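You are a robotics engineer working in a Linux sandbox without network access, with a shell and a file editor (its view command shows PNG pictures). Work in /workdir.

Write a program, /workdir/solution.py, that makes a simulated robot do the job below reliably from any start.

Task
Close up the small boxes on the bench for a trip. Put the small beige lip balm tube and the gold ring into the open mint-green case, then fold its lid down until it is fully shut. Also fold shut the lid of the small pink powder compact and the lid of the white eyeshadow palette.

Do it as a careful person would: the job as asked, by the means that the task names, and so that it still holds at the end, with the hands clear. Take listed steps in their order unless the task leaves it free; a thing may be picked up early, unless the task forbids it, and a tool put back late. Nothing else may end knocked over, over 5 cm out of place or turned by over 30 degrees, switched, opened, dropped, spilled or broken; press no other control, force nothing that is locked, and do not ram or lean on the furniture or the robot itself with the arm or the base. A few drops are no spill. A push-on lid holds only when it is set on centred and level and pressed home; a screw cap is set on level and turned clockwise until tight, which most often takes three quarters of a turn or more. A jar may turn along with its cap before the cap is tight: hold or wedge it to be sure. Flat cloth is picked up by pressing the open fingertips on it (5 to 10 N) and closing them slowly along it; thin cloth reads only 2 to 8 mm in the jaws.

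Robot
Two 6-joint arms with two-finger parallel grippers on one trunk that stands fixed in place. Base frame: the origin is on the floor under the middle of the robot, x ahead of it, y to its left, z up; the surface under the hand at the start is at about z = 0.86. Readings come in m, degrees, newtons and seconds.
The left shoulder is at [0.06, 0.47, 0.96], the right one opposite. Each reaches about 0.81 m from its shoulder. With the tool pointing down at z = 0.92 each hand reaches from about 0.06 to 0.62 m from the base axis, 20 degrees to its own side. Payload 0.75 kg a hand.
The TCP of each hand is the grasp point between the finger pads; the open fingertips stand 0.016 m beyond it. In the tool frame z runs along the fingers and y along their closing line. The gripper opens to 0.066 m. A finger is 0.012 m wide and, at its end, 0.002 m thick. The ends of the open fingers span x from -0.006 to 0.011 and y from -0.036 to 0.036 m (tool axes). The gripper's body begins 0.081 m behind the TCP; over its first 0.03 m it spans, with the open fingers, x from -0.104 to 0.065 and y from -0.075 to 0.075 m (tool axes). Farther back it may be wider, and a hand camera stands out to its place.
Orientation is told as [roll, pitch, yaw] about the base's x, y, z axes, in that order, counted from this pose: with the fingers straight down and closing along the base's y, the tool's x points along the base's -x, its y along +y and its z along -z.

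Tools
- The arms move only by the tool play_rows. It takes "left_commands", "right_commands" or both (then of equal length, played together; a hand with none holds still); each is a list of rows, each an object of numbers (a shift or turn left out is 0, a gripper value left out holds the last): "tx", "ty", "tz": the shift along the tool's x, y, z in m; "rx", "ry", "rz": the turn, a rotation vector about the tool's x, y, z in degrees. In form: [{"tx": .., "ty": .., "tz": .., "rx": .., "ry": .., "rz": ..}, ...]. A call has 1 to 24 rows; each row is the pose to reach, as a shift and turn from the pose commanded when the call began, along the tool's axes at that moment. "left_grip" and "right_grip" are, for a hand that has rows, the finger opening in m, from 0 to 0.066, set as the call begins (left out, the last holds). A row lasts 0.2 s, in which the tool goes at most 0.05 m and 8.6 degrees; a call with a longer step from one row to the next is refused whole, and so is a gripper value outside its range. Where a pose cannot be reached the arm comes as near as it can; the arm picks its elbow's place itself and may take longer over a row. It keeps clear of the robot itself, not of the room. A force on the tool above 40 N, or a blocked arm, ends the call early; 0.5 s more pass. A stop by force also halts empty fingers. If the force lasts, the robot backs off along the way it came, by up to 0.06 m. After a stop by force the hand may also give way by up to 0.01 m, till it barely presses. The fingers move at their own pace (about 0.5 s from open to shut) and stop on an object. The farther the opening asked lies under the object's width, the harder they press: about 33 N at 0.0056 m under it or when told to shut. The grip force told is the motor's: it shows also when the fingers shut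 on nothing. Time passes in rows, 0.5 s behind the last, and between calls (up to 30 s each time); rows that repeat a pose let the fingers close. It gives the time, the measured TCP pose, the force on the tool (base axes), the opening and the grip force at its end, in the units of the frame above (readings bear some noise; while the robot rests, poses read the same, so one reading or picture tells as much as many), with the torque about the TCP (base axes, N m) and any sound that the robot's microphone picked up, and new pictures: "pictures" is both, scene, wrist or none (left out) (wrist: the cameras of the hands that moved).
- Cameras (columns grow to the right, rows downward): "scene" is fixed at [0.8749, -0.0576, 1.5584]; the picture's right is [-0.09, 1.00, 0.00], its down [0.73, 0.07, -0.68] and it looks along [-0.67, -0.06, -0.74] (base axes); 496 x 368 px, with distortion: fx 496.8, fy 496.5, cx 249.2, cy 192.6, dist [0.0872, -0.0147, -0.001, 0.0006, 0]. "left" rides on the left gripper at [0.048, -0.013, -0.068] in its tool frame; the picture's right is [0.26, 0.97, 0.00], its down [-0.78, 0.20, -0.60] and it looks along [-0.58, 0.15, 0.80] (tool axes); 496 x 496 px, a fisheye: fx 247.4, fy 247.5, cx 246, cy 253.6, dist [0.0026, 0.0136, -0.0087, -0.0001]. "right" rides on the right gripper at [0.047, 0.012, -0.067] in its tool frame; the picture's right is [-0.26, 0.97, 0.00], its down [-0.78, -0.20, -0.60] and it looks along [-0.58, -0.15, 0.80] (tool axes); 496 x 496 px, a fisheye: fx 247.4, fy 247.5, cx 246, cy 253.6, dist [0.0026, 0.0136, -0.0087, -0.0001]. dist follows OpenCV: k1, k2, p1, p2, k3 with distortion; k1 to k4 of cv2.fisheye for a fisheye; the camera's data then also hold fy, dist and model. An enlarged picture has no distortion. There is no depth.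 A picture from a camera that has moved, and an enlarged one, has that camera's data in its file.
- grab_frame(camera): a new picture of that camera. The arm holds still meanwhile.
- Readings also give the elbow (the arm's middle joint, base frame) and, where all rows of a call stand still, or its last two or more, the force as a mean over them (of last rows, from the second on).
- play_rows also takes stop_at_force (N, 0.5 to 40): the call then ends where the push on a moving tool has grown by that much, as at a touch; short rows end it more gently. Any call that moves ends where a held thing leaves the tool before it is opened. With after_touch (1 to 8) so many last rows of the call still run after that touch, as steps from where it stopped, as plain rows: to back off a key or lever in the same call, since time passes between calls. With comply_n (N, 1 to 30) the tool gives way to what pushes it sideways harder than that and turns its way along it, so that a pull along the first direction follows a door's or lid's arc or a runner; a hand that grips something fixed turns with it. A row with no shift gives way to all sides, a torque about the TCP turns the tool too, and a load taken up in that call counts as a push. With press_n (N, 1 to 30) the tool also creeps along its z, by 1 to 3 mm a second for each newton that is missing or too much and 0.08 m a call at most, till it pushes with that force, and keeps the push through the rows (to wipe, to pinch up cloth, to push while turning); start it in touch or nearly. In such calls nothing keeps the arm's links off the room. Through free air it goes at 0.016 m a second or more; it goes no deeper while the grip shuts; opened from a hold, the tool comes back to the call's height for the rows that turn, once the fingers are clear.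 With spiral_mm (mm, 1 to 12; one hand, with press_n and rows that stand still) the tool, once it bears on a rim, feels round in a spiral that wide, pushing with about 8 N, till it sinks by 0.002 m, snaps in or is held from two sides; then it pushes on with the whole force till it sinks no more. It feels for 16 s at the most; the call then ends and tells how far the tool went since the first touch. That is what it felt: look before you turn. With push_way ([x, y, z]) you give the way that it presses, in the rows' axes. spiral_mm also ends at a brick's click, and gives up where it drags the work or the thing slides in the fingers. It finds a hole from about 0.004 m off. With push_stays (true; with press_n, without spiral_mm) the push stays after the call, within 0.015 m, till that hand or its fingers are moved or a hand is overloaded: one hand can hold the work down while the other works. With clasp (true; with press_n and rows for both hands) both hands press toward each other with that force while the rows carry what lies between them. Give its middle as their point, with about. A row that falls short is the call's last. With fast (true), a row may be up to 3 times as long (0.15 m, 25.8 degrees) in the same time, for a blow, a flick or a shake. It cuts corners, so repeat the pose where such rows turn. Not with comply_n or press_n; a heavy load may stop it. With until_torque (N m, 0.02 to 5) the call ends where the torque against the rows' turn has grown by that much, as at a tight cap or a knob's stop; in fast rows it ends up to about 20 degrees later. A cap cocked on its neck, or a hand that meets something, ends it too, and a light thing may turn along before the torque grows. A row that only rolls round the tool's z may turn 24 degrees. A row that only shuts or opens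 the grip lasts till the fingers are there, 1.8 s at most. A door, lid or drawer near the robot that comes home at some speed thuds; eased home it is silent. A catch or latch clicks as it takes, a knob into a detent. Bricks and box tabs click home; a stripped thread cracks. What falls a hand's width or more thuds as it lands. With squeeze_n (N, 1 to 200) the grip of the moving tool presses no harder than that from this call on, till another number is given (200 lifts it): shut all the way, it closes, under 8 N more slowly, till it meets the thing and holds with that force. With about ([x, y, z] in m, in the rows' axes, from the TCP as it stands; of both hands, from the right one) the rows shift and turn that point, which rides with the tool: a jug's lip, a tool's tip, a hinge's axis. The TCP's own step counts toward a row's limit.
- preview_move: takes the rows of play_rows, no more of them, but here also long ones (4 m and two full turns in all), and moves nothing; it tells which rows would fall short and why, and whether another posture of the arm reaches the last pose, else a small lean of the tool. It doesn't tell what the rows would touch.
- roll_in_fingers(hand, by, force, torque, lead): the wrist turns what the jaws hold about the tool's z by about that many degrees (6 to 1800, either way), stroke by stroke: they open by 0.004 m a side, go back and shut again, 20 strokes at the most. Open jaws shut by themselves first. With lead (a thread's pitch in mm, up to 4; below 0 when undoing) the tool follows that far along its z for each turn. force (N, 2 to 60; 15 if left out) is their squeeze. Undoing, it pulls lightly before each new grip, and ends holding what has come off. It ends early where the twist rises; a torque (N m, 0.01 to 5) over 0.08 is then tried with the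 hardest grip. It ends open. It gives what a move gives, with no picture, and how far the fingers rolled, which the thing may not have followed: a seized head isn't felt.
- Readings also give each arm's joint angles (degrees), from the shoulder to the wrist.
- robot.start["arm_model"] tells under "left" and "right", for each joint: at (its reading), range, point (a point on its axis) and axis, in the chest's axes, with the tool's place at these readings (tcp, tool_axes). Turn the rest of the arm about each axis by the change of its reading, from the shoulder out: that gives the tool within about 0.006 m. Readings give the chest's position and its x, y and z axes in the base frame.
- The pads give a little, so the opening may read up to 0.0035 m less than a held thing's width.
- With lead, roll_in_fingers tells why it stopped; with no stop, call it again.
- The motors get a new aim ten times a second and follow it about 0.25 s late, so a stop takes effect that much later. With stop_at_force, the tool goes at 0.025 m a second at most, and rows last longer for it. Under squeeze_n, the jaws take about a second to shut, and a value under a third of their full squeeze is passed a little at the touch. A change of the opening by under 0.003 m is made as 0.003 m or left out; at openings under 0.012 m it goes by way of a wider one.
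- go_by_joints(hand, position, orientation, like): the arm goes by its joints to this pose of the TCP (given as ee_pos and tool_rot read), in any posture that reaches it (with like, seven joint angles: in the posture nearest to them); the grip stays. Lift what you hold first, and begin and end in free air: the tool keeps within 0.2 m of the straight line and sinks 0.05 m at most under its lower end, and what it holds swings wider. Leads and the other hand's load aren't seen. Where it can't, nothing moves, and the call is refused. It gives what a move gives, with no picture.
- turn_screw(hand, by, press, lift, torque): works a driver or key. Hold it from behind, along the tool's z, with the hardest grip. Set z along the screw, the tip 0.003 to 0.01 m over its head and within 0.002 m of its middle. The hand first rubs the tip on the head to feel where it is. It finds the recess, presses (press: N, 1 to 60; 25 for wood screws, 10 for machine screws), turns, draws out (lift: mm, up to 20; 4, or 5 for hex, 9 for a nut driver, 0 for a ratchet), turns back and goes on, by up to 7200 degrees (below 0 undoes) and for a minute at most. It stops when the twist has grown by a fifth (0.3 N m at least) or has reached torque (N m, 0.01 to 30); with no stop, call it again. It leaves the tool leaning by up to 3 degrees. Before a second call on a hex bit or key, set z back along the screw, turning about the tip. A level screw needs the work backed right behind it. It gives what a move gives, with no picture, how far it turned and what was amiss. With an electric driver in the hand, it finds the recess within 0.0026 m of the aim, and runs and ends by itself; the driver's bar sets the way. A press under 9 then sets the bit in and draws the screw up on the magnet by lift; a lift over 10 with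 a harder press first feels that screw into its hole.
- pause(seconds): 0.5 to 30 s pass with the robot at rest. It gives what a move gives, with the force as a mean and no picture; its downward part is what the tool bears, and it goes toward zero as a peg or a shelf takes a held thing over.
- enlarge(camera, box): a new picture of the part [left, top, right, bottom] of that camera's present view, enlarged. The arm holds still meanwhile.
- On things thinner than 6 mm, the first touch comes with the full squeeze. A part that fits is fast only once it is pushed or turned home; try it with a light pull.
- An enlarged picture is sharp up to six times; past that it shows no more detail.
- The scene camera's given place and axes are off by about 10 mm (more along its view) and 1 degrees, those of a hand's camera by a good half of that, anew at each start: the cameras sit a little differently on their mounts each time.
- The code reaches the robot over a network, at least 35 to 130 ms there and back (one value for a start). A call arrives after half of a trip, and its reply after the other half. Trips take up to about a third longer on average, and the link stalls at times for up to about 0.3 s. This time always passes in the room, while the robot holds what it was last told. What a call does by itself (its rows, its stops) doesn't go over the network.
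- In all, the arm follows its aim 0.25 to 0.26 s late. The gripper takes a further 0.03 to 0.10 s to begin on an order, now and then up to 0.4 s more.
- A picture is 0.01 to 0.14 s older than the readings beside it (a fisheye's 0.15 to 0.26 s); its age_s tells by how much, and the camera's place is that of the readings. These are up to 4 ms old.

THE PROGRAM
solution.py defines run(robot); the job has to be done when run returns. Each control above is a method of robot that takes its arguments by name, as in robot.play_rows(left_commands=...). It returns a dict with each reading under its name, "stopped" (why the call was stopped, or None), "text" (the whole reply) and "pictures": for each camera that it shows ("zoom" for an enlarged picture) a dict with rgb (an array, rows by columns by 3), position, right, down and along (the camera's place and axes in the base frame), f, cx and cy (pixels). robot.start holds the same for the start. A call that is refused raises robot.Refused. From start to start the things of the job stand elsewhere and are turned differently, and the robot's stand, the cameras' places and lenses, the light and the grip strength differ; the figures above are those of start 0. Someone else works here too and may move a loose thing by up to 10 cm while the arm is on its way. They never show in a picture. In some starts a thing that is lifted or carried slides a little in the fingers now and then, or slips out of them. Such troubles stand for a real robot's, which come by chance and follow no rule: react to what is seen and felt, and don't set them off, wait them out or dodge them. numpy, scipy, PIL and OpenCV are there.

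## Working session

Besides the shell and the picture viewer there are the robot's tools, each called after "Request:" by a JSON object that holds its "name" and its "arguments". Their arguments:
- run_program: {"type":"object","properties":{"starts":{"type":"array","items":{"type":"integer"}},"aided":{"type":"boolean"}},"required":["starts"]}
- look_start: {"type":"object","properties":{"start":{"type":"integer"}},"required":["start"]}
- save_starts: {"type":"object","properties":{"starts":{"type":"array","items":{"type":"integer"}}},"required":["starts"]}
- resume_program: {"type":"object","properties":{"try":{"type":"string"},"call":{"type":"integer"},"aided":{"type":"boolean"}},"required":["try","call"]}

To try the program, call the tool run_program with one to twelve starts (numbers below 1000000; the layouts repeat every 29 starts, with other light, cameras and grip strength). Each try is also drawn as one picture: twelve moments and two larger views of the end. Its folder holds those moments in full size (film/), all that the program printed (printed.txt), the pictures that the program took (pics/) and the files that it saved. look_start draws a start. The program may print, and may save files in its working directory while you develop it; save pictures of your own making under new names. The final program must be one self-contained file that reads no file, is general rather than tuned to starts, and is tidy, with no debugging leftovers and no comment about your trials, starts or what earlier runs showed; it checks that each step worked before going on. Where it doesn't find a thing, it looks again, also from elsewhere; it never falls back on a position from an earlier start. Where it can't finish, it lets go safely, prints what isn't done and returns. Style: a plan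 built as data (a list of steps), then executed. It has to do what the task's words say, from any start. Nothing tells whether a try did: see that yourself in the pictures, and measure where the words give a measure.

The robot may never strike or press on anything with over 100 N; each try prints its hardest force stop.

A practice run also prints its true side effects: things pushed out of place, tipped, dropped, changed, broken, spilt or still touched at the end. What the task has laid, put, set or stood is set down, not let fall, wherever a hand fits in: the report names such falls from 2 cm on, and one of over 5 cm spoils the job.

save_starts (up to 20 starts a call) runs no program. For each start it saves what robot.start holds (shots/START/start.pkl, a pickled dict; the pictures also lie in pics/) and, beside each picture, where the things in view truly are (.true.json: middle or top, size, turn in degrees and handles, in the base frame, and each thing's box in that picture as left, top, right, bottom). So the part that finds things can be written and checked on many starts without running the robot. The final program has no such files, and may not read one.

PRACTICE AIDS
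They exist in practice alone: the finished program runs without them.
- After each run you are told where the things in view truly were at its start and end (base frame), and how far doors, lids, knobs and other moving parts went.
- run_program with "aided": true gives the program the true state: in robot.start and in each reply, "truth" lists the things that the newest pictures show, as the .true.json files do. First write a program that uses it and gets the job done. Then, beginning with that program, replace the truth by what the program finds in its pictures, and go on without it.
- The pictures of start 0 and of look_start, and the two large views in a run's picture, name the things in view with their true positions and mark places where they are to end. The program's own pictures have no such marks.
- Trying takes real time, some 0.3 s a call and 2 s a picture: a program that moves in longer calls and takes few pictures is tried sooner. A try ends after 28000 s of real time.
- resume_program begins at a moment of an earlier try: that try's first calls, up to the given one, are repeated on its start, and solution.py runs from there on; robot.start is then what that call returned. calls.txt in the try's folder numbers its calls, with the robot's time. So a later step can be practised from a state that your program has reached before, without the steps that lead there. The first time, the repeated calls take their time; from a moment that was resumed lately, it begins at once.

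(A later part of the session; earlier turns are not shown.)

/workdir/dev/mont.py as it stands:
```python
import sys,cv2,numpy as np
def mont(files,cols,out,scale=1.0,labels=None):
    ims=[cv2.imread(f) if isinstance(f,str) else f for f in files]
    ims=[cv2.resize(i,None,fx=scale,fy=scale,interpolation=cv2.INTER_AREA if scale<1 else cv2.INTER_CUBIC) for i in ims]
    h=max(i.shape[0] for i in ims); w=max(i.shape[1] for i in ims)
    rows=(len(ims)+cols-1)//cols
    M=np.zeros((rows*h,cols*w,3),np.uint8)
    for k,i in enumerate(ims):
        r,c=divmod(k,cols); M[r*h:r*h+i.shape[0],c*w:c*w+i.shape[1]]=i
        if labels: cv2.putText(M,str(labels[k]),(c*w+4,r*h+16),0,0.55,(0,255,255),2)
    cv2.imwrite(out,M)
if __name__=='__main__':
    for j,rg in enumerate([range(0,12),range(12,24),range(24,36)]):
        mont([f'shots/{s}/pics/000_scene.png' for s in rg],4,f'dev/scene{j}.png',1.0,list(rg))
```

```bash
cd /workdir && cat src/40_bench.py src/50_arm.py
```

```text
# ---------------------------------------------------------------- what is known of the bench

def alike(where, other, slack):
    """Whether two places of a thing are much the same."""
    apart = where - other
    return np.linalg.norm(apart[:2]) < slack and np.cos(np.radians(apart[2])) > 0.8 and abs(apart[3]) < 15


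class Bench:
    """One joint estimate of the bench's height, the things' places and the errors of the arms' joints."""

    HEIGHT, OPEN_LID = 0.86, 100
    OFFSET_SPREAD = np.array((1.5, 1.0, 1.0, 3.0, 3.0, 3.0))
    PLAY_SPREAD = np.array((0.15, 0.4, 0.4, 0.2, 0.35, 0.3))
    MOVED_SPREAD = np.array((0.03, 0.03, 20, 8))

    def __init__(self, sides):
        spreads = {'height': [0.003]}
        for side in sides:
            spreads[side, 'offset'], spreads[side, 'play'] = self.OFFSET_SPREAD, self.PLAY_SPREAD
        spreads.update({thing: self.MOVED_SPREAD for thing in THINGS})
        ends = np.cumsum([len(spread) for spread in spreads.values()])
        self.slot = {key: np.arange(end - len(spreads[key]), end) for key, end in zip(spreads, ends)}
        self.cov = np.diag(np.concatenate(list(spreads.values())) ** 2)
        self.mean = np.zeros(len(self.cov))
        self.mean[0] = self.HEIGHT
        self.mean[[self.slot[box][3] for box in BOXES]] = self.OPEN_LID
        self.known, self.touched = set(), set()

    @property
    def height(self):
        return self.mean[0]

    def where(self, thing):
        return self.mean[self.slot[thing]]

    def body(self, thing):
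        return thing.frames(self.where(thing), self.height)[0]

    def clearance(self, points, but=None):
        """How near these points come to the things on the bench."""
        nearest = 1.0
        for thing in self.known - {but}:
            if np.linalg.norm(points[:, :2] - self.where(thing)[:2], axis=1).min() < thing.size.max():
                own = [place(np.linalg.inv(pose), points) for pose in thing.frames(self.where(thing), self.height)]
                nearest = min([nearest] + [part.distance(own[part.on_lid]).min() for part in thing.parts if part.solid])
        return nearest

    def joint_error(self, side, state=None):
        state = self.mean if state is None else state
        return state[self.slot[side, 'offset']] + state[self.slot[side, 'play']]

    def loosen_play(self, side, travel):
        """The further a joint has turned, the less its last seen play holds."""
        slot, kept = self.slot[side, 'play'], np.ones(len(self.mean))
        kept[slot] = 0.95 * np.exp(-np.abs(travel) / 8)
        self.mean = self.mean * kept
        self.cov = self.cov * np.outer(kept, kept)
        self.cov[slot, slot] += (1 - kept[slot] ** 2) * self.PLAY_SPREAD ** 2

    def unsettle(self, box, lid_angle):
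        """Takes note that a box is being handled: its lid goes to about this angle, and it may shift."""
        slot = self.slot[box]
        self.mean[slot[3]] = lid_angle
        self.cov[slot, slot] += (self.MOVED_SPREAD / (4, 4, 4, 2)) ** 2
        self.touched.add(box)

    def _view(self, arm, thing):
        def scene(state):
            return arm.camera(state), thing.frames(state[self.slot[thing]], state[0])
        return scene

    def _on_bench(self, camera, picture, pixel, height):
        ray = picture.ray(camera, pixel)
        return (camera[:3, 3] + ray * (self.height + height - camera[2, 3]) / min(ray[2], -0.05))[:2]

    def in_view(self, arm, picture, thing):
        """Whether the picture takes in enough of the thing's expected outline."""
        camera, frames = self._view(arm, thing)(self.mean)
        shown = picture.shows(picture.outline(camera, thing.parts, frames).pixels)
        return shown.sum() > min(0.4 * len(shown), 100)

    def _clues(self, arm, picture, thing):
        """Places on the bench near the camera that have the thing's colour, the likeliest first."""
        camera, spots = arm.camera(self.mean), []
        heat = cv2.GaussianBlur(np.float32(picture.sign_map(thing.sign)), (0, 0), 150 * thing.size[:2].min() + 2)
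        while heat.max() > 0.04 and len(spots) < 8:
            peak = cv2.minMaxLoc(heat)[3]
            spot = self._on_bench(camera, picture, peak, thing.size[2])
            away = np.linalg.norm(np.r_[spot, self.height] - camera[:3, 3])
            cv2.circle(heat, peak, int(np.clip(130 * thing.size[0] / away, 16, 45)), 0, -1)
            if np.linalg.norm(spot - camera[:2, 3]) < 0.27:
                spots.append(spot)
        return spots

    def _match(self, arm, picture, thing, guesses, slack, afresh):
        """Tries guesses at a thing's place, each shifted by up to `slack`, and fits the best of them."""
        slot, scene, camera = self.slot[thing], self._view(arm, thing), arm.camera(self.mean)
        ranked = []
        for guess in guesses:
            middle = np.r_[guess[:2], self.height + thing.size[2]]
            outline = picture.outline(camera, thing.parts, thing.frames(guess, self.height))
            reach = 2 * int(min(picture.focal[0] * slack / np.linalg.norm(middle - camera[:3, 3]), 36) / 2 + 1)
            score, shift = picture.best_shift(outline, reach)
            spot = self._on_bench(camera, picture, picture.project(camera, middle) + shift, thing.size[2])
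            ranked.append((score, np.r_[spot, guess[2:]]))
        active = np.r_[0, self.slot[arm.side, 'offset'], self.slot[arm.side, 'play'], slot]
        loose = self.cov.copy()
        loose[slot], loose[:, slot] = 0, 0
        loose[slot, slot] = self.MOVED_SPREAD ** 2
        distinct, fits = [], []
        for _, guess in sorted(ranked, key=lambda entry: -entry[0]):
            if len(distinct) < 6 and not any(alike(guess, other, slack) for other in distinct):
                distinct.append(guess)
        for guess in distinct:
            start = self.mean.copy()
            start[slot] = guess
            fits.append(fit(picture, start, loose, active, scene, thing.parts, start, (10, 8, 6, 4, 3, 3)))
        fits = [found for found in fits if self._convincing(picture, thing, scene, found, afresh)]
        if not fits:
            return False
        best = max(fits, key=lambda found: found.evidence)
        if thing in self.known:
            best.mean[slot[2]] += 360 * round((self.mean - best.mean)[slot[2]] / 360)
            unmoved = fit(picture, self.mean, self.cov, active, scene, thing.parts, best.mean, (3, 3))
            if unmoved.share > best.share - 0.04 and unmoved.surprise < best.surprise + 20:
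                best = unmoved
        self.mean, self.cov = best.mean, best.cov
        self.known.add(thing)
        return True

    def _convincing(self, picture, thing, scene, found, afresh):
        """Whether enough of the outline was met, and the colours and the lid's angle suit the thing."""
        in_view = found.seen.sum() > (0.7 * found.expected.sum() if afresh else min(0.4 * found.expected.sum(), 100))
        if not in_view or found.share < (0.72 if thing in BOXES else 0.6 if afresh else 0.42) or found.surprise > 50:
            return False
        camera, frames = scene(found.mean)

        def colours(points):
            pixels = picture.project(camera, place(frames[0], points))
            return [picture.lookup(image, pixels) for image in (picture.redness, picture.blueness, picture.light)]

        if thing is RING:
            return colours(thing.parts[2].points.mean(axis=0))[0] > 0.2
        if thing is TUBE:
            red, blue, light = np.sort(colours(np.linspace((-0.02, 0, 0.015), (0.02, 0, 0.015), 9)))
            plain = light[1] > 0.7 * light[-1] and light[4] > 0.9 and blue[-2] - blue[1] < 0.22 and 0.06 < blue[4] < 0.45
            red_around, blue_around, _ = colours(plate(0.075, 0.05, 0.024, 0.004))
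            on_wood = ((red_around > red[4] + 0.04) & (blue_around < blue[4] - 0.05)).mean() > 0.7
            return plain and (not afresh or on_wood and found.share > 0.76)
        supported = (found.hits >= 0.45 * found.seen - 3).all()
        lid_seen = found.hits[1] > 0.3 * found.expected[1]
        return supported and (lid_seen or not afresh) and -6 < found.mean[self.slot[thing]][3] < 125

    def follow(self, arm, picture, thing):
        """Finds a known thing near where it was."""
        if thing not in self.known or not self.in_view(arm, picture, thing):
            return False
        guesses = [self.where(thing) + (0, 0, swing, 0) for swing in (0, -8, 8)]
        return self._match(arm, picture, thing, guesses, 0.02, afresh=False)

    def search(self, arm, picture, thing):
        """Finds a thing anywhere in the picture. A shut box hides its hinge, so that is taken to face as it did."""
        heading, lid = self.where(thing)[2:]
        swings = range(-30, 31, 10) if thing in BOXES and lid < 15 else range(0, 360, 15)
        lids = (3, 30, 60, self.OPEN_LID) if thing in self.touched else (lid,)
        guesses = [np.r_[spot, heading + swing, angle]
                   for spot, swing, angle in product(self._clues(arm, picture, thing), swings, lids)]
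        return self._match(arm, picture, thing, guesses, 0.45 * thing.size[:2].max(), afresh=True)

    def contents(self, arm, picture):
        """The things that show in the open case, by how their colours differ from its green, and their y in it."""
        grid = np.array([(x, y, 0) for x in range(-31, 32) for y in range(-46, 47) if abs(x) + abs(y) < 68])
        pixels = picture.project(arm.camera(self.mean), place(self.body(CASE), MM * grid + Z * CASE.size[2]))
        red, blue = (picture.lookup(image, pixels) for image in (picture.redness, picture.blueness))
        shown = picture.shows(pixels)
        red, blue = red - np.median(red), blue - np.median(blue)
        signs = ((TUBE, shown & (red > 0.26) & (blue > -0.1), 300), (RING, shown & (blue < -0.18), 35))
        return {thing: MM * grid[mask, 1].mean() for thing, mask, least_area in signs if mask.sum() > least_area}

# ---------------------------------------------------------------- the arms

class Arm:
    """One arm. Its poses are true ones: the readings, corrected by the estimated joint errors."""

    TURNING = [0, 1, 3, 4, 5, 6]
    LEAST_ELBOW = 24
    EASY_STRETCH, SAFE_STRETCH = 0.55, 0.585
    FULL_LAG = np.array((0.08, 0.8, 0.45, 0.18, 0.25, 0.13))

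    def __init__(self, robot, side, bench, readings):
        self.robot, self.side, self.bench, self.readings = robot, side, bench, readings
        model = robot.start['arm_model'][side]
        chest = frame(np.transpose(readings['chest axes']), readings['chest position'])
        self.zero, self.limits, points, axes = (np.array(model[key], float)[self.TURNING]
                                                for key in ('at', 'range', 'point', 'axis'))
        self.limits += (3, -3)
        self.limits[2, 0] = self.LEAST_ELBOW
        self.points, self.axes = place(chest, points), unit(axes @ chest[:3, :3].T)
        self.tool = chest @ frame(Rotation.from_matrix(np.transpose(model['tool_axes'])).as_matrix(), model['tcp'])
        self.shoulder, self.wrist = self.points[1], place(np.linalg.inv(self.tool), self.points[4])
        self.mount = np.linalg.inv(self.read_pose) @ Picture(robot.start['pictures'][side]).stated
        self.mount_known = False
        self.load = None
        self.joints_at_picture = self.joints
        self.lag = np.zeros(6)
        self.clicks = 0

    # readings

    @property
    def joints(self):
        return np.array(self.readings[self.side + '_joint angles'])[self.TURNING]

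    @property
    def opening(self):
        return self.readings[self.side + '_opening']

    @property
    def holds(self):
        return self.load is not None and abs(self.opening - self.load.thing.size[1]) < 0.006

    @property
    def read_pose(self):
        rotation = Rotation.from_euler('xyz', self.readings[self.side + '_tool_rot'], degrees=True).as_matrix()
        return frame(rotation * (-1, 1, -1), self.readings[self.side + '_ee_pos'])

    @property
    def pose(self):
        return self.displacement(self.joints, self.bench.joint_error(self.side)) @ self.read_pose

    def camera(self, state):
        return self.displacement(self.joints, self.bench.joint_error(self.side, state)) @ self.read_pose @ self.mount

    # kinematics

    def links(self, joints):
        poses = [np.eye(4)]
        for axis, point, angle in zip(self.axes, self.points, joints - self.zero):
            rotation = turn(axis, angle)
            poses.append(poses[-1] @ frame(rotation, point - rotation @ point))
        return poses

    def forward(self, joints):
        return self.links(joints)[-1] @ self.tool

    def displacement(self, joints, change):
        return self.forward(joints + change) @ np.linalg.inv(self.forward(joints))

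    def solve(self, pose, seed=None):
        """The joint readings that give this pose, and whether they lie within the arm's easy range."""
        error = self.bench.joint_error(self.side)
        joints = self.natural(pose) if seed is None else seed + error
        for _ in range(25):
            links = self.links(joints)
            now = links[-1] @ self.tool
            miss = (step_between(now, pose).reshape(2, 3) @ now[:3, :3].T * [[300], [1]]).ravel()
            if np.abs(miss).max() < 0.02:
                break
            axes = np.array([link[:3, :3] @ axis for link, axis in zip(links, self.axes)])
            levers = now[:3, 3] - [place(link, point) for link, point in zip(links, self.points)]
            slopes = np.c_[np.radians(300) * np.cross(axes, levers), axes].T
            step = np.linalg.solve(slopes.T @ slopes + 1e-3 * np.eye(6), slopes.T @ miss)
            joints = joints + step * min(1, 30 / np.abs(step).max())
            joints[2] = max(joints[2], 6)
        joints = (joints - error + 180) % 360 - 180
        within = (joints > self.limits[:, 0]).all() and (joints < self.limits[:, 1]).all()
        return joints, bool(within and np.abs(miss).max() < 0.1)

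    def natural(self, pose):
        """An elbow-up posture that points at the pose."""
        reach = pose[:3, 3] - self.points[0]
        waist = np.degrees(np.arctan2(reach[1], reach[0])) * self.axes[0, 2]
        joints = np.array((waist, 10, 70, 0, 90, 0))
        across = self.forward(joints)[:3, :2].T @ pose[:3, 1]
        joints[5] = np.degrees(np.arctan2(-across[0], across[1])) * np.sign(self.axes[5] @ self.tool[:3, 2])
        return joints

    def strain(self, pose):
        """A cost that grows as a pose takes the arm toward its full stretch."""
        stretch = np.linalg.norm(place(pose, self.wrist) - self.shoulder)
        return (max(stretch - self.EASY_STRETCH, 0) / 0.02) ** 2 + 100 * (stretch > self.SAFE_STRETCH + 0.012)

    def raised(self, pose, height):
        """The pose at this height or higher, drawn in toward the shoulder if it would be out of reach there."""
        if pose[2, 3] >= height:
            return pose
        pose = shifted(pose, Z * (height - pose[2, 3]))
        span = place(pose, self.wrist) - self.shoulder
        excess = np.linalg.norm(span[:2]) - np.sqrt(self.SAFE_STRETCH ** 2 - span[2] ** 2)
        return shifted(pose, -max(excess, 0) * unit(span * (1, 1, 0)))

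    # pictures

    def picture(self, shot=None):
        """A new picture with the fingers left out. The first one also tells how the camera truly sits."""
        picture = Picture(shot or self.robot.grab_frame(camera=self.side)['pictures'][self.side])
        if not self.mount_known and self.opening > 0.06:
            self.find_mount(picture)
        for side in (1, -1):
            picture.hide(self.mount, finger(side, self.opening))
        self.bench.loosen_play(self.side, self.joints - self.joints_at_picture)
        self.joints_at_picture = self.joints
        return picture

    def find_mount(self, picture):
        parts = [Part(finger(side, self.opening, FINGER_SECTIONS[:2]), 'finger') for side in (1, -1)]

        def scene(state):
            return self.mount @ nudge(state), (np.eye(4), np.eye(4))

        def near_tips(outline):
            return outline.points[:, 2] > -0.02

        cov = np.diag([0.005] * 3 + [0.35] * 3) ** 2
        found = fit(picture, np.zeros(6), cov, np.arange(6), scene, parts, np.zeros(6),
                    (45, 30, 20, 12, 8, 5, 3, 3), near_tips)
        if found.share > 0.7:
            self.mount, self.mount_known = scene(found.mean)[0], True

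    # motion

    def send(self, rows, grip=None, **options):
        if grip is not None:
            options[self.side + '_grip'] = float(grip)
        reply = self.robot.play_rows(**{self.side + '_commands': rows}, **options)
        self.readings.update(reply)
        self.clicks += 'click' in str(reply.get('heard'))
        if reply['stopped']:
            raise Trouble(reply['stopped'])

    def drag(self, travel):
        """Friction makes each joint trail its aim, on the side that it came from."""
        self.lag = np.clip(self.lag + 8 * travel, -self.FULL_LAG, self.FULL_LAG)

    def trace(self, waypoints, pace=0.03, grip=None):
        """Goes straight from waypoint to waypoint, at most `pace` metres a row, aiming ahead by the joints' lag."""
        error, joints, aims = self.bench.joint_error(self.side), self.solve(self.pose, self.joints)[0], []
        for pose in [self.pose] + way_through([self.pose, *waypoints], pace):
            before, joints = joints, self.solve(pose, joints)[0]
            self.drag(joints - before)
            aims.append(self.displacement(joints + error, self.lag - error) @ pose)
        aims[1:] = way_through(aims, 0.045)
        for first in range(0, len(aims) - 1, 24):
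            steps = [step_between(aims[first], aim).tolist() for aim in aims[first + 1:first + 25]]
            self.send([dict(zip(('tx', 'ty', 'tz', 'rx', 'ry', 'rz'), step)) for step in steps], grip)

    def settle(self, pose, within=0.0015):
        """Goes to a pose near by, and works off what the soft joints leave of the move; height counts half."""
        for _ in range(4):
            miss = np.linalg.norm((pose - self.pose)[:3, 3] * (1, 1, 0.5))
            if miss < within and np.linalg.norm(step_between(self.pose, pose)[3:]) < 1.2:
                return
            self.trace([pose], pace=0.012)
        if np.linalg.norm((pose - self.pose)[:3, 3]) > 0.007:
            raise Trouble('the hand does not get to its place')

    def swing(self, pose, floor, grip=None):
        """Goes by the joints to a pose, with the TCP no lower than `floor` on the way."""
        start, goal = self.joints, self.solve(pose)[0]
        error, count = self.bench.joint_error(self.side), int(np.abs(goal - start).max() / 5) + 1
        way = [self.forward(joints + error) for joints in np.linspace(start, goal, count + 1)[1:]]
        self.trace([self.raised(pose, floor) for pose in way], 0.04, grip)

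    def bear_down(self, force):
        """Presses straight down."""
        before = self.joints
        self.send([{}] * 8, press_n=force, push_way=(-self.read_pose[2, :3]).tolist())
        self.drag(self.joints - before)

    def touch_down(self, pose):
        """Comes down to about this pose, feeling for what bears the hand there; tells how much higher that is."""
        self.settle(shifted(pose, Z * 0.012))
        self.trace([shifted(self.pose, Z * -0.004)])
        height = np.inf
        while height - self.pose[2, 3] > 0.0015:
            height = self.pose[2, 3]
            self.bear_down(3)
            if self.pose[2, 3] < pose[2, 3] - 0.01:
                raise Trouble('nothing is where the hand was to touch down')
        return self.pose[2, 3] - pose[2, 3]

    def set_fingers(self, opening, **options):
        self.send([{}] * 4, opening, **options)
```

```bash
cd /workdir && cat src/60_work.py
```

```text
# ---------------------------------------------------------------- the work

@dataclass
class Option:
    """One way to do something: an arm, the poses that it takes, how much speaks against it, and its settings."""
    arm: Arm
    poses: list
    awkwardness: float
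    how: tuple = ()

    @property
    def cost(self):
        return self.awkwardness + max(map(self.arm.strain, self.poses))


def cheapest(options):
    for option in sorted(options, key=lambda option: option.cost):
        if option.cost < 100 and all(option.arm.solve(pose)[1] for pose in option.poses):
            return option
    raise OutOfReach('no hand can get there')


@dataclass
class Load:
    """A thing in the fingers: its pose in the tool's axes, and the tool's pose where it was taken."""
    thing: Thing
    hold: np.ndarray
    taken_at: np.ndarray

    @property
    def points(self):
        return place(self.hold, self.thing.points)


class Worker:
    """The two arms at the bench, and what they can do there."""

    TRAVEL = 0.175
    STATIONS = ((0.38, -0.08), (0.38, 0.1), (0.42, -0.26), (0.42, 0.26), (0.27, -0.1), (0.27, 0.12), (0.5, -0.08),
                (0.5, 0.1), (0.28, -0.3), (0.28, 0.32), (0.54, -0.36), (0.54, 0.36))
    CASE_FLOOR = 0.004
    TILTED_LID, RESTING_LID = 60, 3
    PRESSES = (8, 12, 16, 19, 22, 25, 28, 30)

    def __init__(self, robot):
        readings = dict(robot.start)
        self.bench = Bench(('left', 'right'))
        self.arms = [Arm(robot, side, self.bench, readings) for side in ('left', 'right')]
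        for arm in self.arms:
            arm.picture(robot.start['pictures'][arm.side])
        self.stowed, self.latched = {}, set()
        self.attempt = 0

    # getting about

    def crowding(self, pose, points, but):
        """A cost for how near these points of a hand in this pose come to the things on the bench."""
        clearance = self.bench.clearance(place(pose, points), but)
        return (max(0.008 - clearance, 0) / 0.003) ** 2 + 100 * (clearance < -0.003)

    def rise(self, arm):
        floor = self.bench.height + self.TRAVEL
        if arm.pose[2, 3] < floor - 0.01:
            arm.trace([arm.raised(arm.pose, floor)])
        return floor

    def park(self, arm):
        pose = frame(attitude(0), (arm.shoulder[0] + 0.22, 0.9 * arm.shoulder[1], self.bench.height + 0.24))
        if np.linalg.norm(arm.pose[:3, 3] - pose[:3, 3]) > 0.05:
            arm.swing(pose, self.rise(arm), WIDE_OPEN)

    def go(self, arm, pose, grip):
        """Takes a hand over everything on the bench and down to a pose, once the other hand has made way."""
        self.park(next(other for other in self.arms if other is not arm))
        floor = self.rise(arm)
        arm.swing(arm.raised(pose, floor), floor, grip)
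        arm.trace([pose])

    def recover(self):
        """Sets down what is still held where it came from, and takes the hands up and out of everything."""
        for arm in self.arms:
            if arm.holds:
                with suppress(Trouble):
                    self.carry(arm, shifted(arm.load.taken_at, Z * 0.045))
                    arm.touch_down(arm.load.taken_at)
            with suppress(Trouble):
                if arm.opening < 0.03:
                    self.let_go(arm)
                self.rise(arm)

    # looking

    def view(self, spot, distance, heading):
        """Holds a camera toward a spot on the bench, from about this heading."""
        options = []
        for arm, swing, lean in product(self.arms, range(-60, 61, 15), (12, 20, 28, 36)):
            target = arm.mount[:3, 3] + distance * turn(Y, -10) @ Z
            pose = posed(attitude(heading + swing, lean), target, np.r_[spot, self.bench.height + 0.015])
            options.append(Option(arm, [pose], (swing / 30) ** 2 + (lean / 25) ** 2))
        choice = cheapest(options)
        self.go(choice.arm, choice.poses[0], WIDE_OPEN)
        return choice.arm

    def look(self, arm, wanted, around=False):
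        """Takes a picture and brings the bench up to date; gives the picture if it shows the wanted thing."""
        picture, bench, held = arm.picture(), self.bench, arm.load and arm.load.thing
        if held:
            picture.hide(arm.mount, arm.load.points)
        seen = bench.follow(arm, picture, wanted) or bench.search(arm, picture, wanted)
        for thing in THINGS:
            if thing not in (wanted, held, *self.stowed) and not bench.follow(arm, picture, thing):
                if around and thing not in bench.known:
                    bench.search(arm, picture, thing)
        return picture if seen else None

    def find(self, thing):
        """Looks at a thing from near by, and over the whole bench if it isn't there; gives arm and picture."""
        heading, stations = (0, 35, -35)[self.attempt % 3], self.STATIONS
        if thing in self.bench.known:
            last = self.bench.where(thing)[:2].copy()
            stations = [None, last, *sorted(stations, key=lambda spot: np.linalg.norm(spot - last))]
        for spot in stations:
            with suppress(OutOfReach):
                if spot is None or self.look(self.view(spot, 0.27, heading), thing, around=True):
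                    arm = self.view(self.bench.where(thing)[:2], 0.21, heading)
                    picture = self.look(arm, thing, around=True)
                    if picture:
                        return arm, picture
        raise Trouble(f'the {thing.name} is not to be seen')

    def check_place(self, arm, thing, leeway):
        """A last look at a thing that the hand is close to."""
        before = self.bench.where(thing).copy()
        if not self.look(arm, thing) or not alike(self.bench.where(thing), before, leeway):
            raise Trouble(f'the {thing.name} is not where it was')

    # putting things into the case

    def grasp_pose(self, thing, swing, lean):
        """The tool's pose with its fingertips on the bench on both sides of a thing."""
        middle = place(self.bench.body(thing), Z * thing.size[2] / 2)
        pose = posed(attitude(self.bench.where(thing)[2] + swing, lean), TIP - Z * (thing.size[2] / 2 - 0.001), middle)
        return resting(pose, gripper(0), self.bench.height)

    def placings(self, arm, load, lean):
        """Ways to set a load down in the free half of the case; each has the pose there and one above the rim."""
        body, heading = self.bench.body(CASE), self.bench.where(CASE)[2]
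        taken = sum(self.stowed.values())
        middle = place(load.hold, Z * load.thing.size[2] / 2)
        points = np.vstack([gripper(load.thing.size[1] + 0.005), load.points])
        for half, ahead, swing, tip, side in product([-np.sign(taken)] if taken else (1, -1), (0, 0.004), (0, -12, 12),
                                                     (0, 8), (0, -10, 10, -20, 20)):
            pose = posed(attitude(heading + swing, lean + tip, side), middle, place(body, (ahead, half * 0.017, 0)))
            pose = resting(pose, points, self.bench.height + self.CASE_FLOOR)
            above = shifted(pose, Z * (CASE.size[2] - self.CASE_FLOOR + 0.008))
            askew = (swing / 20) ** 2 + (tip / 7) ** 2 + (side / 12) ** 2
            yield Option(arm, [pose, above], askew + self.crowding(pose, points, but=load.thing))

    def grasps(self, thing, opening):
        """Ways to take a thing, rated also by how well it then goes into the case."""
        for arm, lean in product(self.arms, (12, 18, 24)):
            pose = self.grasp_pose(thing, 0, lean)
            load = Load(thing, np.linalg.inv(pose) @ self.bench.body(thing), pose)
            later = min(option.cost for option in self.placings(arm, load, lean))
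            for swing in thing.grasps:
                pose = self.grasp_pose(thing, swing, lean)
                turning = 1 - np.cos(np.radians(self.bench.where(thing)[2] + swing - self.bench.where(CASE)[2]))
                cost = later + turning + (lean / 24) ** 2 + self.crowding(pose, gripper(opening), but=thing)
                yield Option(arm, [pose, shifted(pose, Z * 0.06)], cost, (swing, lean))

    def pick(self, thing):
        """Takes a thing off the bench; gives the arm and the lean of its fingers."""
        opening = thing.size[1] + 0.026
        choice = cheapest(self.grasps(thing, opening))
        arm = choice.arm
        self.go(arm, choice.poses[1], WIDE_OPEN)
        self.check_place(arm, thing, 0.03)
        arm.settle(shifted(self.grasp_pose(thing, *choice.how), Z * 0.028), within=0.003)
        self.check_place(arm, thing, 0.012)
        pose = self.grasp_pose(thing, *choice.how)
        arm.set_fingers(opening)
        if arm.touch_down(pose) > 0.01:
            raise Trouble(f'the fingers do not get down beside the {thing.name}')
        arm.set_fingers(0, squeeze_n=15)
        arm.set_fingers(0)
        arm.load = Load(thing, np.linalg.inv(pose) @ self.bench.body(thing), pose)
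        self.check_hold(arm)
        return arm, choice.how[1]

    def check_hold(self, arm):
        if not arm.holds:
            raise Trouble(f'the fingers do not hold the {arm.load.thing.name}')

    def carry(self, arm, pose):
        """Takes the load across to a pose, as low as the things on the way allow."""
        points = np.vstack([gripper(arm.load.thing.size[1]), arm.load.points])
        for extra in (0, 0.045, 0.085):
            ends = [arm.raised(end, pose[2, 3] + extra) for end in (arm.pose, pose)]
            if all(self.bench.clearance(place(on_way, points), but=arm.load.thing) > 0.003
                   for on_way in way_through(ends, 0.01)):
                break
        arm.settle(ends[0], within=0.004)
        arm.trace([ends[1], pose], pace=0.02)
        self.check_hold(arm)

    def let_go(self, arm):
        arm.load = None
        arm.set_fingers(max(arm.opening + 0.008, 0.03), squeeze_n=200)

    def stow(self, thing):
        self.find(thing)
        arm, lean = self.pick(thing)
        self.carry(arm, cheapest(self.placings(arm, arm.load, lean)).poses[1])
        self.check_place(arm, CASE, 0.02)
        pose, above = cheapest(self.placings(arm, arm.load, lean)).poses
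        arm.settle(above)
        arm.settle(shifted(pose, Z * 0.026), within=0.002)
        arm.touch_down(pose)
        if place(arm.pose, arm.load.points)[:, 2].max() > self.bench.height + CASE.size[2]:
            raise Trouble(f'the {thing.name} does not go into the case')
        self.let_go(arm)
        self.bench.known.discard(thing)
        arm.trace([shifted(pose, Z * 0.015), above], pace=0.012)

    def is_stowed(self, thing):
        self.stowed = self.bench.contents(*self.find(CASE))
        self.bench.known -= set(self.stowed)
        return thing in self.stowed

    # shutting lids

    def astride(self, box, angle, heading, lean, depth=0.02):
        """The pose, facing along the hinge, in which the fingers reach down both faces of a lid."""
        lid = self.bench.body(box) @ frame(turn(Y, angle), box.pivot)
        rotation = attitude(self.bench.where(box)[2] + heading, lean, np.sign(heading) * (angle - 95))
        along = -np.sign(heading) * (box.size[1] / 2 - 0.03)
        return posed(rotation, TIP, place(lid, (depth - box.size[0], along, box.lid_top / 2)))

    def tilt(self, box):
        """Leads a lid past the upright between the fingers. Pushed from behind, a light box would slide instead."""
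        angle, options = self.bench.where(box)[3], []
        for arm, *how in product(self.arms, (90, -90), (10, 20, 30, 40)):
            poses = [self.astride(box, angle, *how, depth=-0.025), self.astride(box, angle, *how),
                     self.astride(box, self.TILTED_LID, *how)]
            crowding = max(self.crowding(pose, gripper(0.03), but=box) for pose in poses)
            options.append(Option(arm, poses, (how[1] / 20) ** 2 + crowding, how))
        choice = cheapest(options)
        arm, how = choice.arm, choice.how
        self.go(arm, choice.poses[0], WIDE_OPEN)
        self.check_place(arm, box, 0.02)
        angle = self.bench.where(box)[3]
        arm.set_fingers(0.03)
        arm.settle(self.astride(box, angle, *how, depth=-0.01), within=0.003)
        self.bench.unsettle(box, self.TILTED_LID)
        arm.settle(self.astride(box, angle, *how), within=0.002)
        arm.set_fingers(box.lid_top + 0.001)
        for angles in np.array_split(np.linspace(angle, self.TILTED_LID, 9)[1:], 2):
            arm.trace([self.astride(box, angle, *how) for angle in angles], pace=0.007)
        arm.set_fingers(0.03)
        arm.trace([self.astride(box, self.TILTED_LID, *how, depth=-0.025)], pace=0.012)

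    def on_lid(self, box, angle, heading, lean, gap=0.0):
        """The pose in which the shut fingers just touch the back of a lid near its free edge."""
        lid = self.bench.body(box) @ frame(turn(Y, angle), box.pivot)
        rotation = attitude(self.bench.where(box)[2] + heading, lean)
        pose = posed(rotation, TIP, place(lid, (0.012 - box.size[0], 0, box.lid_top)))
        points = place(np.linalg.inv(lid) @ pose, gripper(0))
        over_lid = (points[:, 0] > -box.size[0] - 0.003) & (np.abs(points[:, 1]) < box.size[1] / 2)
        return shifted(pose, lid[:3, 2] * (box.lid_top + gap - points[over_lid, 2].min()))

    def reach_over(self, box):
        """Brings shut fingers over the back of a lid; gives the arm, and the hand's heading and lean."""
        options = []
        for arm, heading, lean in product(self.arms, range(-60, 61, 15), (10, 17, 24, 31)):
            above = shifted(self.on_lid(box, self.bench.where(box)[3], heading, lean, gap=0.01), Z * 0.03)
            poses = [above, self.on_lid(box, 0, heading, lean)]
            crowding = max(self.crowding(pose, gripper(0), but=box) for pose in poses)
            options.append(Option(arm, poses, (heading / 40) ** 2 + (lean / 25) ** 2 + crowding, (heading, lean)))
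        choice = cheapest(options)
        self.go(choice.arm, choice.poses[0], 0)
        self.check_place(choice.arm, box, 0.02)
        return choice.arm, choice.how

    def fold(self, arm, box, how):
        """Leads a lid down along its arc till it rests on the catch."""
        angle = self.bench.where(box)[3]
        behind = self.on_lid(box, angle, *how, gap=0.01)
        arm.settle(shifted(behind, Z * 0.025), within=0.003)
        self.bench.unsettle(box, self.RESTING_LID)
        arm.settle(behind, within=0.002)
        for angles in np.array_split(np.linspace(angle, self.RESTING_LID + 1, 15), 3):
            arm.trace([self.on_lid(box, angle, *how) for angle in angles], pace=0.007)
        arm.trace([shifted(arm.pose, Z * 0.035)], pace=0.012)
        self.check_place(arm, box, 0.02)

    def press(self, arm, box, how):
        """Presses a lid harder and harder near its free edge, till the catch clicks."""
        pose, clicks = self.on_lid(box, self.RESTING_LID, *how), arm.clicks
        self.bench.unsettle(box, 0)
        if arm.touch_down(pose) > 0.012:
            raise Trouble(f'something keeps the lid of the {box.name} up')
        for force in self.PRESSES:
            if arm.clicks == clicks:
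                arm.bear_down(force)
        arm.trace([shifted(pose, Z * 0.035)], pace=0.012)

    def shut(self, box):
        if self.bench.where(box)[3] > self.TILTED_LID + 15:
            with suppress(OutOfReach):
                self.tilt(box)
        arm, how = self.reach_over(box)
        clicks = arm.clicks
        try:
            if self.bench.where(box)[3] > self.RESTING_LID + 7:
                self.fold(arm, box, how)
            if arm.clicks == clicks:
                self.press(arm, box, how)
        finally:
            if arm.clicks > clicks:
                self.latched.add(box)

    def is_shut(self, box):
        """Whether its catch was heard and its lid is seen to be down."""
        self.find(box)
        return box in self.latched and self.bench.where(box)[3] < self.RESTING_LID + 1
```

```bash
cd /workdir && cat src/70_plan.py dev/x_common.py dev/x0.py dev/build.py dev/rl.py; cat runs/018_start1/notes.txt | head -80
```

```text
# ---------------------------------------------------------------- the plan

@dataclass
class Step:
    """What is to be done to a thing, how to see that it is, and what has to be in the case before."""
    task: str
    thing: Thing
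    action: Callable
    check: Callable
    packed: tuple = ()


PLAN = [
    Step('put the lip balm tube into the case', TUBE, Worker.stow, Worker.is_stowed),
    Step('put the ring into the case', RING, Worker.stow, Worker.is_stowed),
    Step('shut the case', CASE, Worker.shut, Worker.is_shut, packed=(TUBE, RING)),
    Step('shut the powder compact', COMPACT, Worker.shut, Worker.is_shut),
    Step('shut the eyeshadow palette', PALETTE, Worker.shut, Worker.is_shut),
]
ATTEMPTS = 7


def carry_out(worker, step, refused):
    """Checks and acts by turns till the step is seen to be done."""
    if not all(thing in worker.stowed for thing in step.packed):
        return False
    for attempt in range(ATTEMPTS + 1):
        try:
            if step.check(worker, step.thing):
                return True
            if attempt < ATTEMPTS:
                worker.attempt = attempt
                step.action(worker, step.thing)
        except (Trouble, refused) as trouble:
            print(f'{step.task}: {trouble}')
            worker.recover()
    return False


def run(robot):
    worker = Worker(robot)
    undone = [step.task for step in PLAN if not carry_out(worker, step, robot.Refused)]
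    for arm in worker.arms:
        with suppress(Trouble):
            worker.park(arm)
    print('Not done: ' + '; '.join(undone) if undone else 'All done.')
import pickle,time
class Tap:
    """logs every call of the robot"""
    def __init__(s,robot):
        s._r=robot; s.start=robot.start; s.Refused=robot.Refused; s.log=[('start',{},robot.start)]; s.truth={t['name']:t for t in robot.start.get('truth') or []}; s.lines=[]; s.home={}
    def say(s,t,loud=False):
        t=f'[{len(s.log)-1}] {t}'; s.lines.append(t)
        if loud: print(t)
    def __getattr__(s,n):
        def f(**kw):
            r=getattr(s._r,n)(**kw); s.log.append((n,kw,r))
            for t in r.get('truth') or []:
                s.truth[t['name']]=t
                if t['name'] in NAME.values():
                    c=np.array(t['centre']); h=s.home.setdefault(t['name'],c)
                    if np.linalg.norm(c-h)>0.006: s.say(f'  truth: {t["name"]} {h} -> {c} yaw {t["yaw"]}'); s.home[t['name']]=c
            ex=[l[:150] for l in r['text'].split('\n') if l and not l.startswith(('left_','right_','chest','clock','left joints','right joints','taken'))]
            if ex: s.say(f'  * {ex}',ex!=['heard: click'])
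            return r
        return f
    def save(s): pickle.dump(s.log,open('log.pkl','wb')); open('notes.txt','w').write('\n'.join(s.lines)+'\n')
np.set_printoptions(suppress=True,linewidth=200)
NAME={CASE:'denture case',COMPACT:'powder compact',PALETTE:'eyeshadow palette',TUBE:'lip balm tube',RING:'ring'}
LID={CASE:'denture case lid',COMPACT:'pink powder compact lid',PALETTE:'white eyeshadow palette lid'}
def wrap(a): return (a+180)%360-180
TAP=None
def patch(cls):
    def deco(f):
        old=getattr(cls,f.__name__); setattr(cls,f.__name__,lambda s,*a,**k:f(old,s,*a,**k))
    return deco
@patch(Bench)
def _convincing(old,s,picture,thing,scene,found,afresh):
    r=old(s,picture,thing,scene,found,afresh); s.__dict__.setdefault('dbg',[]).append((thing,found,afresh,r)); return r
@patch(Worker)
def look(old,s,arm,wanted,around=False):
    b=s.bench; b.dbg=[]; st=dict(side=arm.side,mean=b.mean.copy(),cov=b.cov.copy(),known=[THINGS.index(t) for t in b.known],touched=[THINGS.index(t) for t in b.touched],wanted=THINGS.index(wanted),jp=arm.joints_at_picture,mount=arm.mount,load=arm.load and (THINGS.index(arm.load.thing),arm.load.hold))
    t0=time.process_time(); r=old(s,arm,wanted,around); TAP.log[-1][2]['state']=st
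    fs=[(f.share,a) for t,f,a,ok in b.dbg if t is wanted and (ok or not r)]
    o=f'look {arm.side[0]} {NAME[wanted][:4]} {"ok" if r else "NO"} '+(f'{max(fs)[0]:.2f}{"F" if max(fs)[1] else ""}' if fs else '-')+f' {time.process_time()-t0:.0f}s h{(s.bench.height-.86)*1000:.1f}'
    for th in THINGS:
        t=TAP.truth.get(NAME[th])
        if th in s.bench.known and (th is wanted or THINGS.index(th) not in st['known']):
            w=s.bench.where(th); c=t['centre'] if t else (0,0); o+=f' |{NAME[th][:4]} {(w[0]-c[0])*1000:.0f} {(w[1]-c[1])*1000:.0f} h{wrap(w[2]):.0f}'+(f' lid {w[3]:.1f}/{TAP.truth.get(LID[th],{}).get("now")}' if th in LID else '')
    TAP.say(o); return r
@patch(Arm)
def trace(old,s,waypoints,pace=0.03,grip=None):
    p0=s.pose; old(s,waypoints,pace,grip)
    TAP.log[-1][2]['miss']=(np.round((waypoints[-1][:3,3]-p0[:3,3])*1000,1),np.round((s.pose[:3,3]-waypoints[-1][:3,3])*1000,1),np.linalg.norm(step_between(s.pose,waypoints[-1])[3:]).round(1))
@patch(Arm)
def touch_down(old,s,pose):
    r=old(s,pose); TAP.say(f'  down {s.side[0]} off {((s.pose-pose)[:3,3]*1000).round(1)} open {s.opening}'); return r
@patch(Arm)
def bear_down(old,s,force):
    c=s.clicks
    try: old(s,force)
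    finally:
        if force>3: TAP.say(f'  press {force} F {s.readings[s.side+"_wrist_force"]} {"CLICK" if s.clicks>c else ""}')
@patch(Worker)
def check_hold(old,s,arm): TAP.say(f'  hold {arm.opening}'); old(s,arm)
@patch(Worker)
def recover(old,s): import sys; TAP.say(f'TROUBLE {sys.exc_info()[1]}'); old(s)
@patch(Bench)
def contents(old,s,arm,picture):
    r=old(s,arm,picture); TAP.say(f'  contents { {NAME[t]:round(1000*y) for t,y in r.items()} }'); return r
_cheapest=cheapest
def cheapest(options):
    import sys
    c=_cheapest(options); who=sys._getframe(1).f_code.co_name
    if who!='view': TAP.say(f'  {who}: {c.arm.side[0]} {c.how} cost {c.cost:.1f} awk {c.awkwardness:.1f}')
    return c
_run=run
def run(robot):
    global TAP
    TAP=Tap(robot)
    try: _run(TAP)
    finally: TAP.save()

import glob,sys
src=''.join(open(f).read() for f in sorted(glob.glob('/workdir/src/*.py')))
open('/workdir/dev/sol.py','w').write(src)
if len(sys.argv)>1:
    if sys.argv[1]=='final': open('/workdir/solution.py','w').write(src)
    else: open('/workdir/solution.py','w').write(src+'\n\n'+open('/workdir/dev/x_common.py').read()+'\n'+open(sys.argv[1]).read())
"""replay single looks: rl.py RUN k [k..] ; draws the picture with all hypotheses' best and prints their numbers"""
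import sys; sys.path.insert(0,'dev')
from tref import *
from mont import mont
def looks(run,ks=None):
    for k,b,arm,shot,T in frames(run):
        log=looks.cache.setdefault(run,None) or pickle.load(open(run+'/log.pkl','rb')); looks.cache[run]=log
        st=log[k][2].get('state')
        if st is None or (ks and k not in ks): continue
        b.mean,b.cov,b.known=st['mean'].copy(),st['cov'].copy(),{sol.THINGS[i] for i in st['known']}; arm.joints_at_picture=st['jp']
        pic=arm.picture(shot); arm.load=st['load'] and sol.Load(sol.THINGS[st['load'][0]],st['load'][1],None)
        yield k,b,arm,pic,T,st
    looks.cache.clear()
looks.cache={}
if __name__=='__main__':
    ims=[]
    for spec in sys.argv[1:]:
        r,ks=spec.split(':')
        for k,b,arm,pic,T,st in looks(glob.glob('runs/'+r)[-1],list(map(int,ks.split(',')))):
            th=sol.THINGS[st['wanted']]
            if arm.load: pic.hide(arm.mount,arm.load.points)
            m0=b.mean.copy(); b.dbg=[]; vis=visible(b,arm,pic,th); ok=b.follow(arm,pic,th,st['lids']); scene=b._view(arm,th)
            print(spec,k,th.name,'vis %.2f'%vis,ok,[(round(float(f.share),2),f.hits.tolist(),f.seen.tolist(),f.expected.tolist(),round(float(f.surprise),1),(f.mean-m0)[b.slot[th]].round(3).tolist()) for f in b.dbg])
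            im=np.uint8(pic.rgb[...,::-1]).copy(); cam,fr=scene(m0)
            for p in pic.outline(cam,th.parts,fr).pixels: cv2.circle(im,tuple(np.int32(p)),1,(0,0,255),-1)
            ims+=[im,draw(pic,scene,max(b.dbg,key=lambda f:f.evidence).mean if b.dbg else m0,th,496,f'{r} {k}')]
    mont(ims,4,'dev/m.png',0.8)
[4] look r dent ok 0.83F 9s h-0.2 |dent 0 -4 h0 lid 99.4/100.0 |powd -0 -4 h-1 lid 100.5/100.0 |eyes -0 -4 h0 lid 100.6/100.0 |lip  0 -4 h91
[7] look r dent ok 0.90 1s h-0.2 |dent 1 -3 h0 lid 99.1/100.0 |ring 3 -4 h179
[7]   contents {}
[11] look r lip  ok 0.57 0s h-1.0 |lip  0 -1 h85
[11]   pick: r (0, 12) cost 2.1 awk 2.1
[15] look r lip  ok 0.55 0s h-0.1 |lip  1 -1 h85
[17] look r lip  NO 0.83F 3s h-0.2 |lip  1 -1 h85
[17] TROUBLE the lip balm tube is not where it was
[21] look r dent ok 0.95 0s h-0.4 |dent 2 -4 h-1 lid 99.0/100.0
[21]   contents {}
[25] look r lip  ok 0.63 0s h-0.5 |lip  1 -2 h93
[25]   pick: r (180, 12) cost 2.1 awk 2.1
[30] look r lip  ok 0.82F 2s h-0.5 |lip  0 0 h-91
[30] TROUBLE the lip balm tube is not where it was
[35] look r dent ok 0.89 0s h-0.5 |dent 2 -4 h-1 lid 99.1/100.0
[35]   contents {}
[39] look r lip  ok 0.90 0s h-0.2 |lip  0 0 h-91
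[39]   pick: r (180, 12) cost 2.2 awk 2.2
[44] look r lip  ok 0.78 0s h0.6 |lip  0 -0 h-91
[46] look r lip  NO 0.82 3s h0.6 |lip  0 -0 h-91
[46] TROUBLE the lip balm tube is not where it was
[51] look r dent ok 0.90 0s h0.7 |dent 1 -4 h-1 lid 99.0/100.0
[51]   contents {}
[55] look r lip  ok 0.90 0s h0.7 |lip  -0 -2 h-92
[55]   pick: r (180, 12) cost 2.2 awk 2.2
[59] look r lip  ok 0.88 0s h0.9 |lip  -1 -5 h-91
[61] look r lip  NO 0.88F 3s h0.9 |lip  -1 -5 h-91
[61] TROUBLE the lip balm tube is not where it was
[65] look r dent ok 0.94 0s h1.8 |dent 1 -5 h-1 lid 99.0/100.0
[65]   contents {}
[69] look r lip  ok 0.82 0s h1.3 |lip  1 -2 h-91
[69]   pick: r (0, 12) cost 2.2 awk 2.2
[74] look r lip  ok 0.84 0s h1.1 |lip  1 -2 h-91
[76] look r lip  NO 0.82F 3s h1.1 |lip  1 -2 h-91
[76] TROUBLE the lip balm tube is not where it was
[81] look r dent ok 0.86 0s h0.9 |dent 2 -4 h-2 lid 99.1/100.0
[81]   contents {}
[85] look r lip  ok 0.92 0s h1.0 |lip  0 -2 h-91
[85]   pick: r (0, 12) cost 2.2 awk 2.2
[89] look r lip  ok 0.84 0s h0.8 |lip  0 -1 h-91
[91] look r lip  NO 0.85F 3s h0.8 |lip  0 -1 h-91
[91] TROUBLE the lip balm tube is not where it was
[95] look r dent ok 0.86 0s h0.9 |dent 2 -4 h-2 lid 99.0/100.0
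[95]   contents {}
[99] look r lip  ok 0.93 0s h0.8 |lip  1 -2 h-92
[99]   pick: r (180, 12) cost 2.2 awk 2.2
[103] look r lip  ok 0.89 0s h0.9 |lip  1 -2 h-91
[105] look r lip  NO 0.86 3s h0.9 |lip  1 -2 h-91
[105] TROUBLE the lip balm tube is not where it was
[109] look r dent ok 0.92 0s h1.0 |dent 2 -5 h-2 lid 99.2/100.0
[109]   contents {}
[113] look r dent ok 0.94 0s h1.0 |dent 2 -5 h-2 lid 99.1/100.0
[113]   contents {}
[117] look r ring ok 0.87 0s h1.0 |ring 6 -4 h179
[117]   pick: r (180, 12) cost 1.0 awk 1.0
[121] look r ring ok 0.65 0s h1.1 |ring 6 -4 h179
[123] look r ring ok 0.66 0s h1.0 |ring 6 -4 h179
[129]   down r off [-1.   0.1  1.8] open 0.0482
[131]   hold 0.0219
[131]   stow: r () cost 0.7 awk 0.7
[132]   truth: ring [ 0.258 -0.02   0.863] -> [ 0.257 -0.019  0.905] yaw -90.0
[133]   truth: ring [ 0.257 -0.019  0.905] -> [ 0.351 -0.083  0.911] yaw -91.0
[133]   hold 0.0219
[134] look r dent ok 0.87 0s h1.0 |dent 2 -5 h-1 lid 99.2/100.0
[134]   stow: r () cost 0.7 awk 0.7
[136]   truth: ring [ 0.351 -0.083  0.911] -> [ 0.353 -0.083  0.899] yaw -90.0
[137]   truth: ring [ 0.353 -0.083  0.899] -> [ 0.351 -0.083  0.882] yaw -90.0
[141]   truth: ring [ 0.351 -0.083  0.882] -> [ 0.353 -0.083  0.871] yaw -90.0
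[143]   down r off [ 1.1  1.9 -0.6] open 0.0218
[149] look r dent ok 0.95 1s h1.1 |dent 1 -5 h-1 lid 98.7/100.1 |ring 6 -5 h180
[149]   contents {'ring': 16}
[153] look r powd ok 0.91 0s h1.1 |powd -3 -6 h-1 lid 99.5/100.0
[153]   tilt: r [90, 10] cost 0.2 awk 0.2
[157] look r powd ok 0.78 0s h0.5 |powd -3 -6 h-1 lid 99.5/100.0
[165]   reach_over: r (0, 10) cost 0.2 awk 0.2
[169] look r powd ok 0.89 0s h0.3 |powd -2 -6 h-1 lid 60.2/60.5
[173]   truth: powder compact [ 0.35  -0.3    0.865] -> [ 0.344 -0.299  0.865] yaw -89.0
[176] look r powd ok 0.91 0s h0.6 |powd -7 -9 h-0 lid 6.0/3.6
[181]   down r off [ 0.4  0.3 -3. ] open 0.0
[182]   press 8 F [0.5, -0.5, 12.6] 
```

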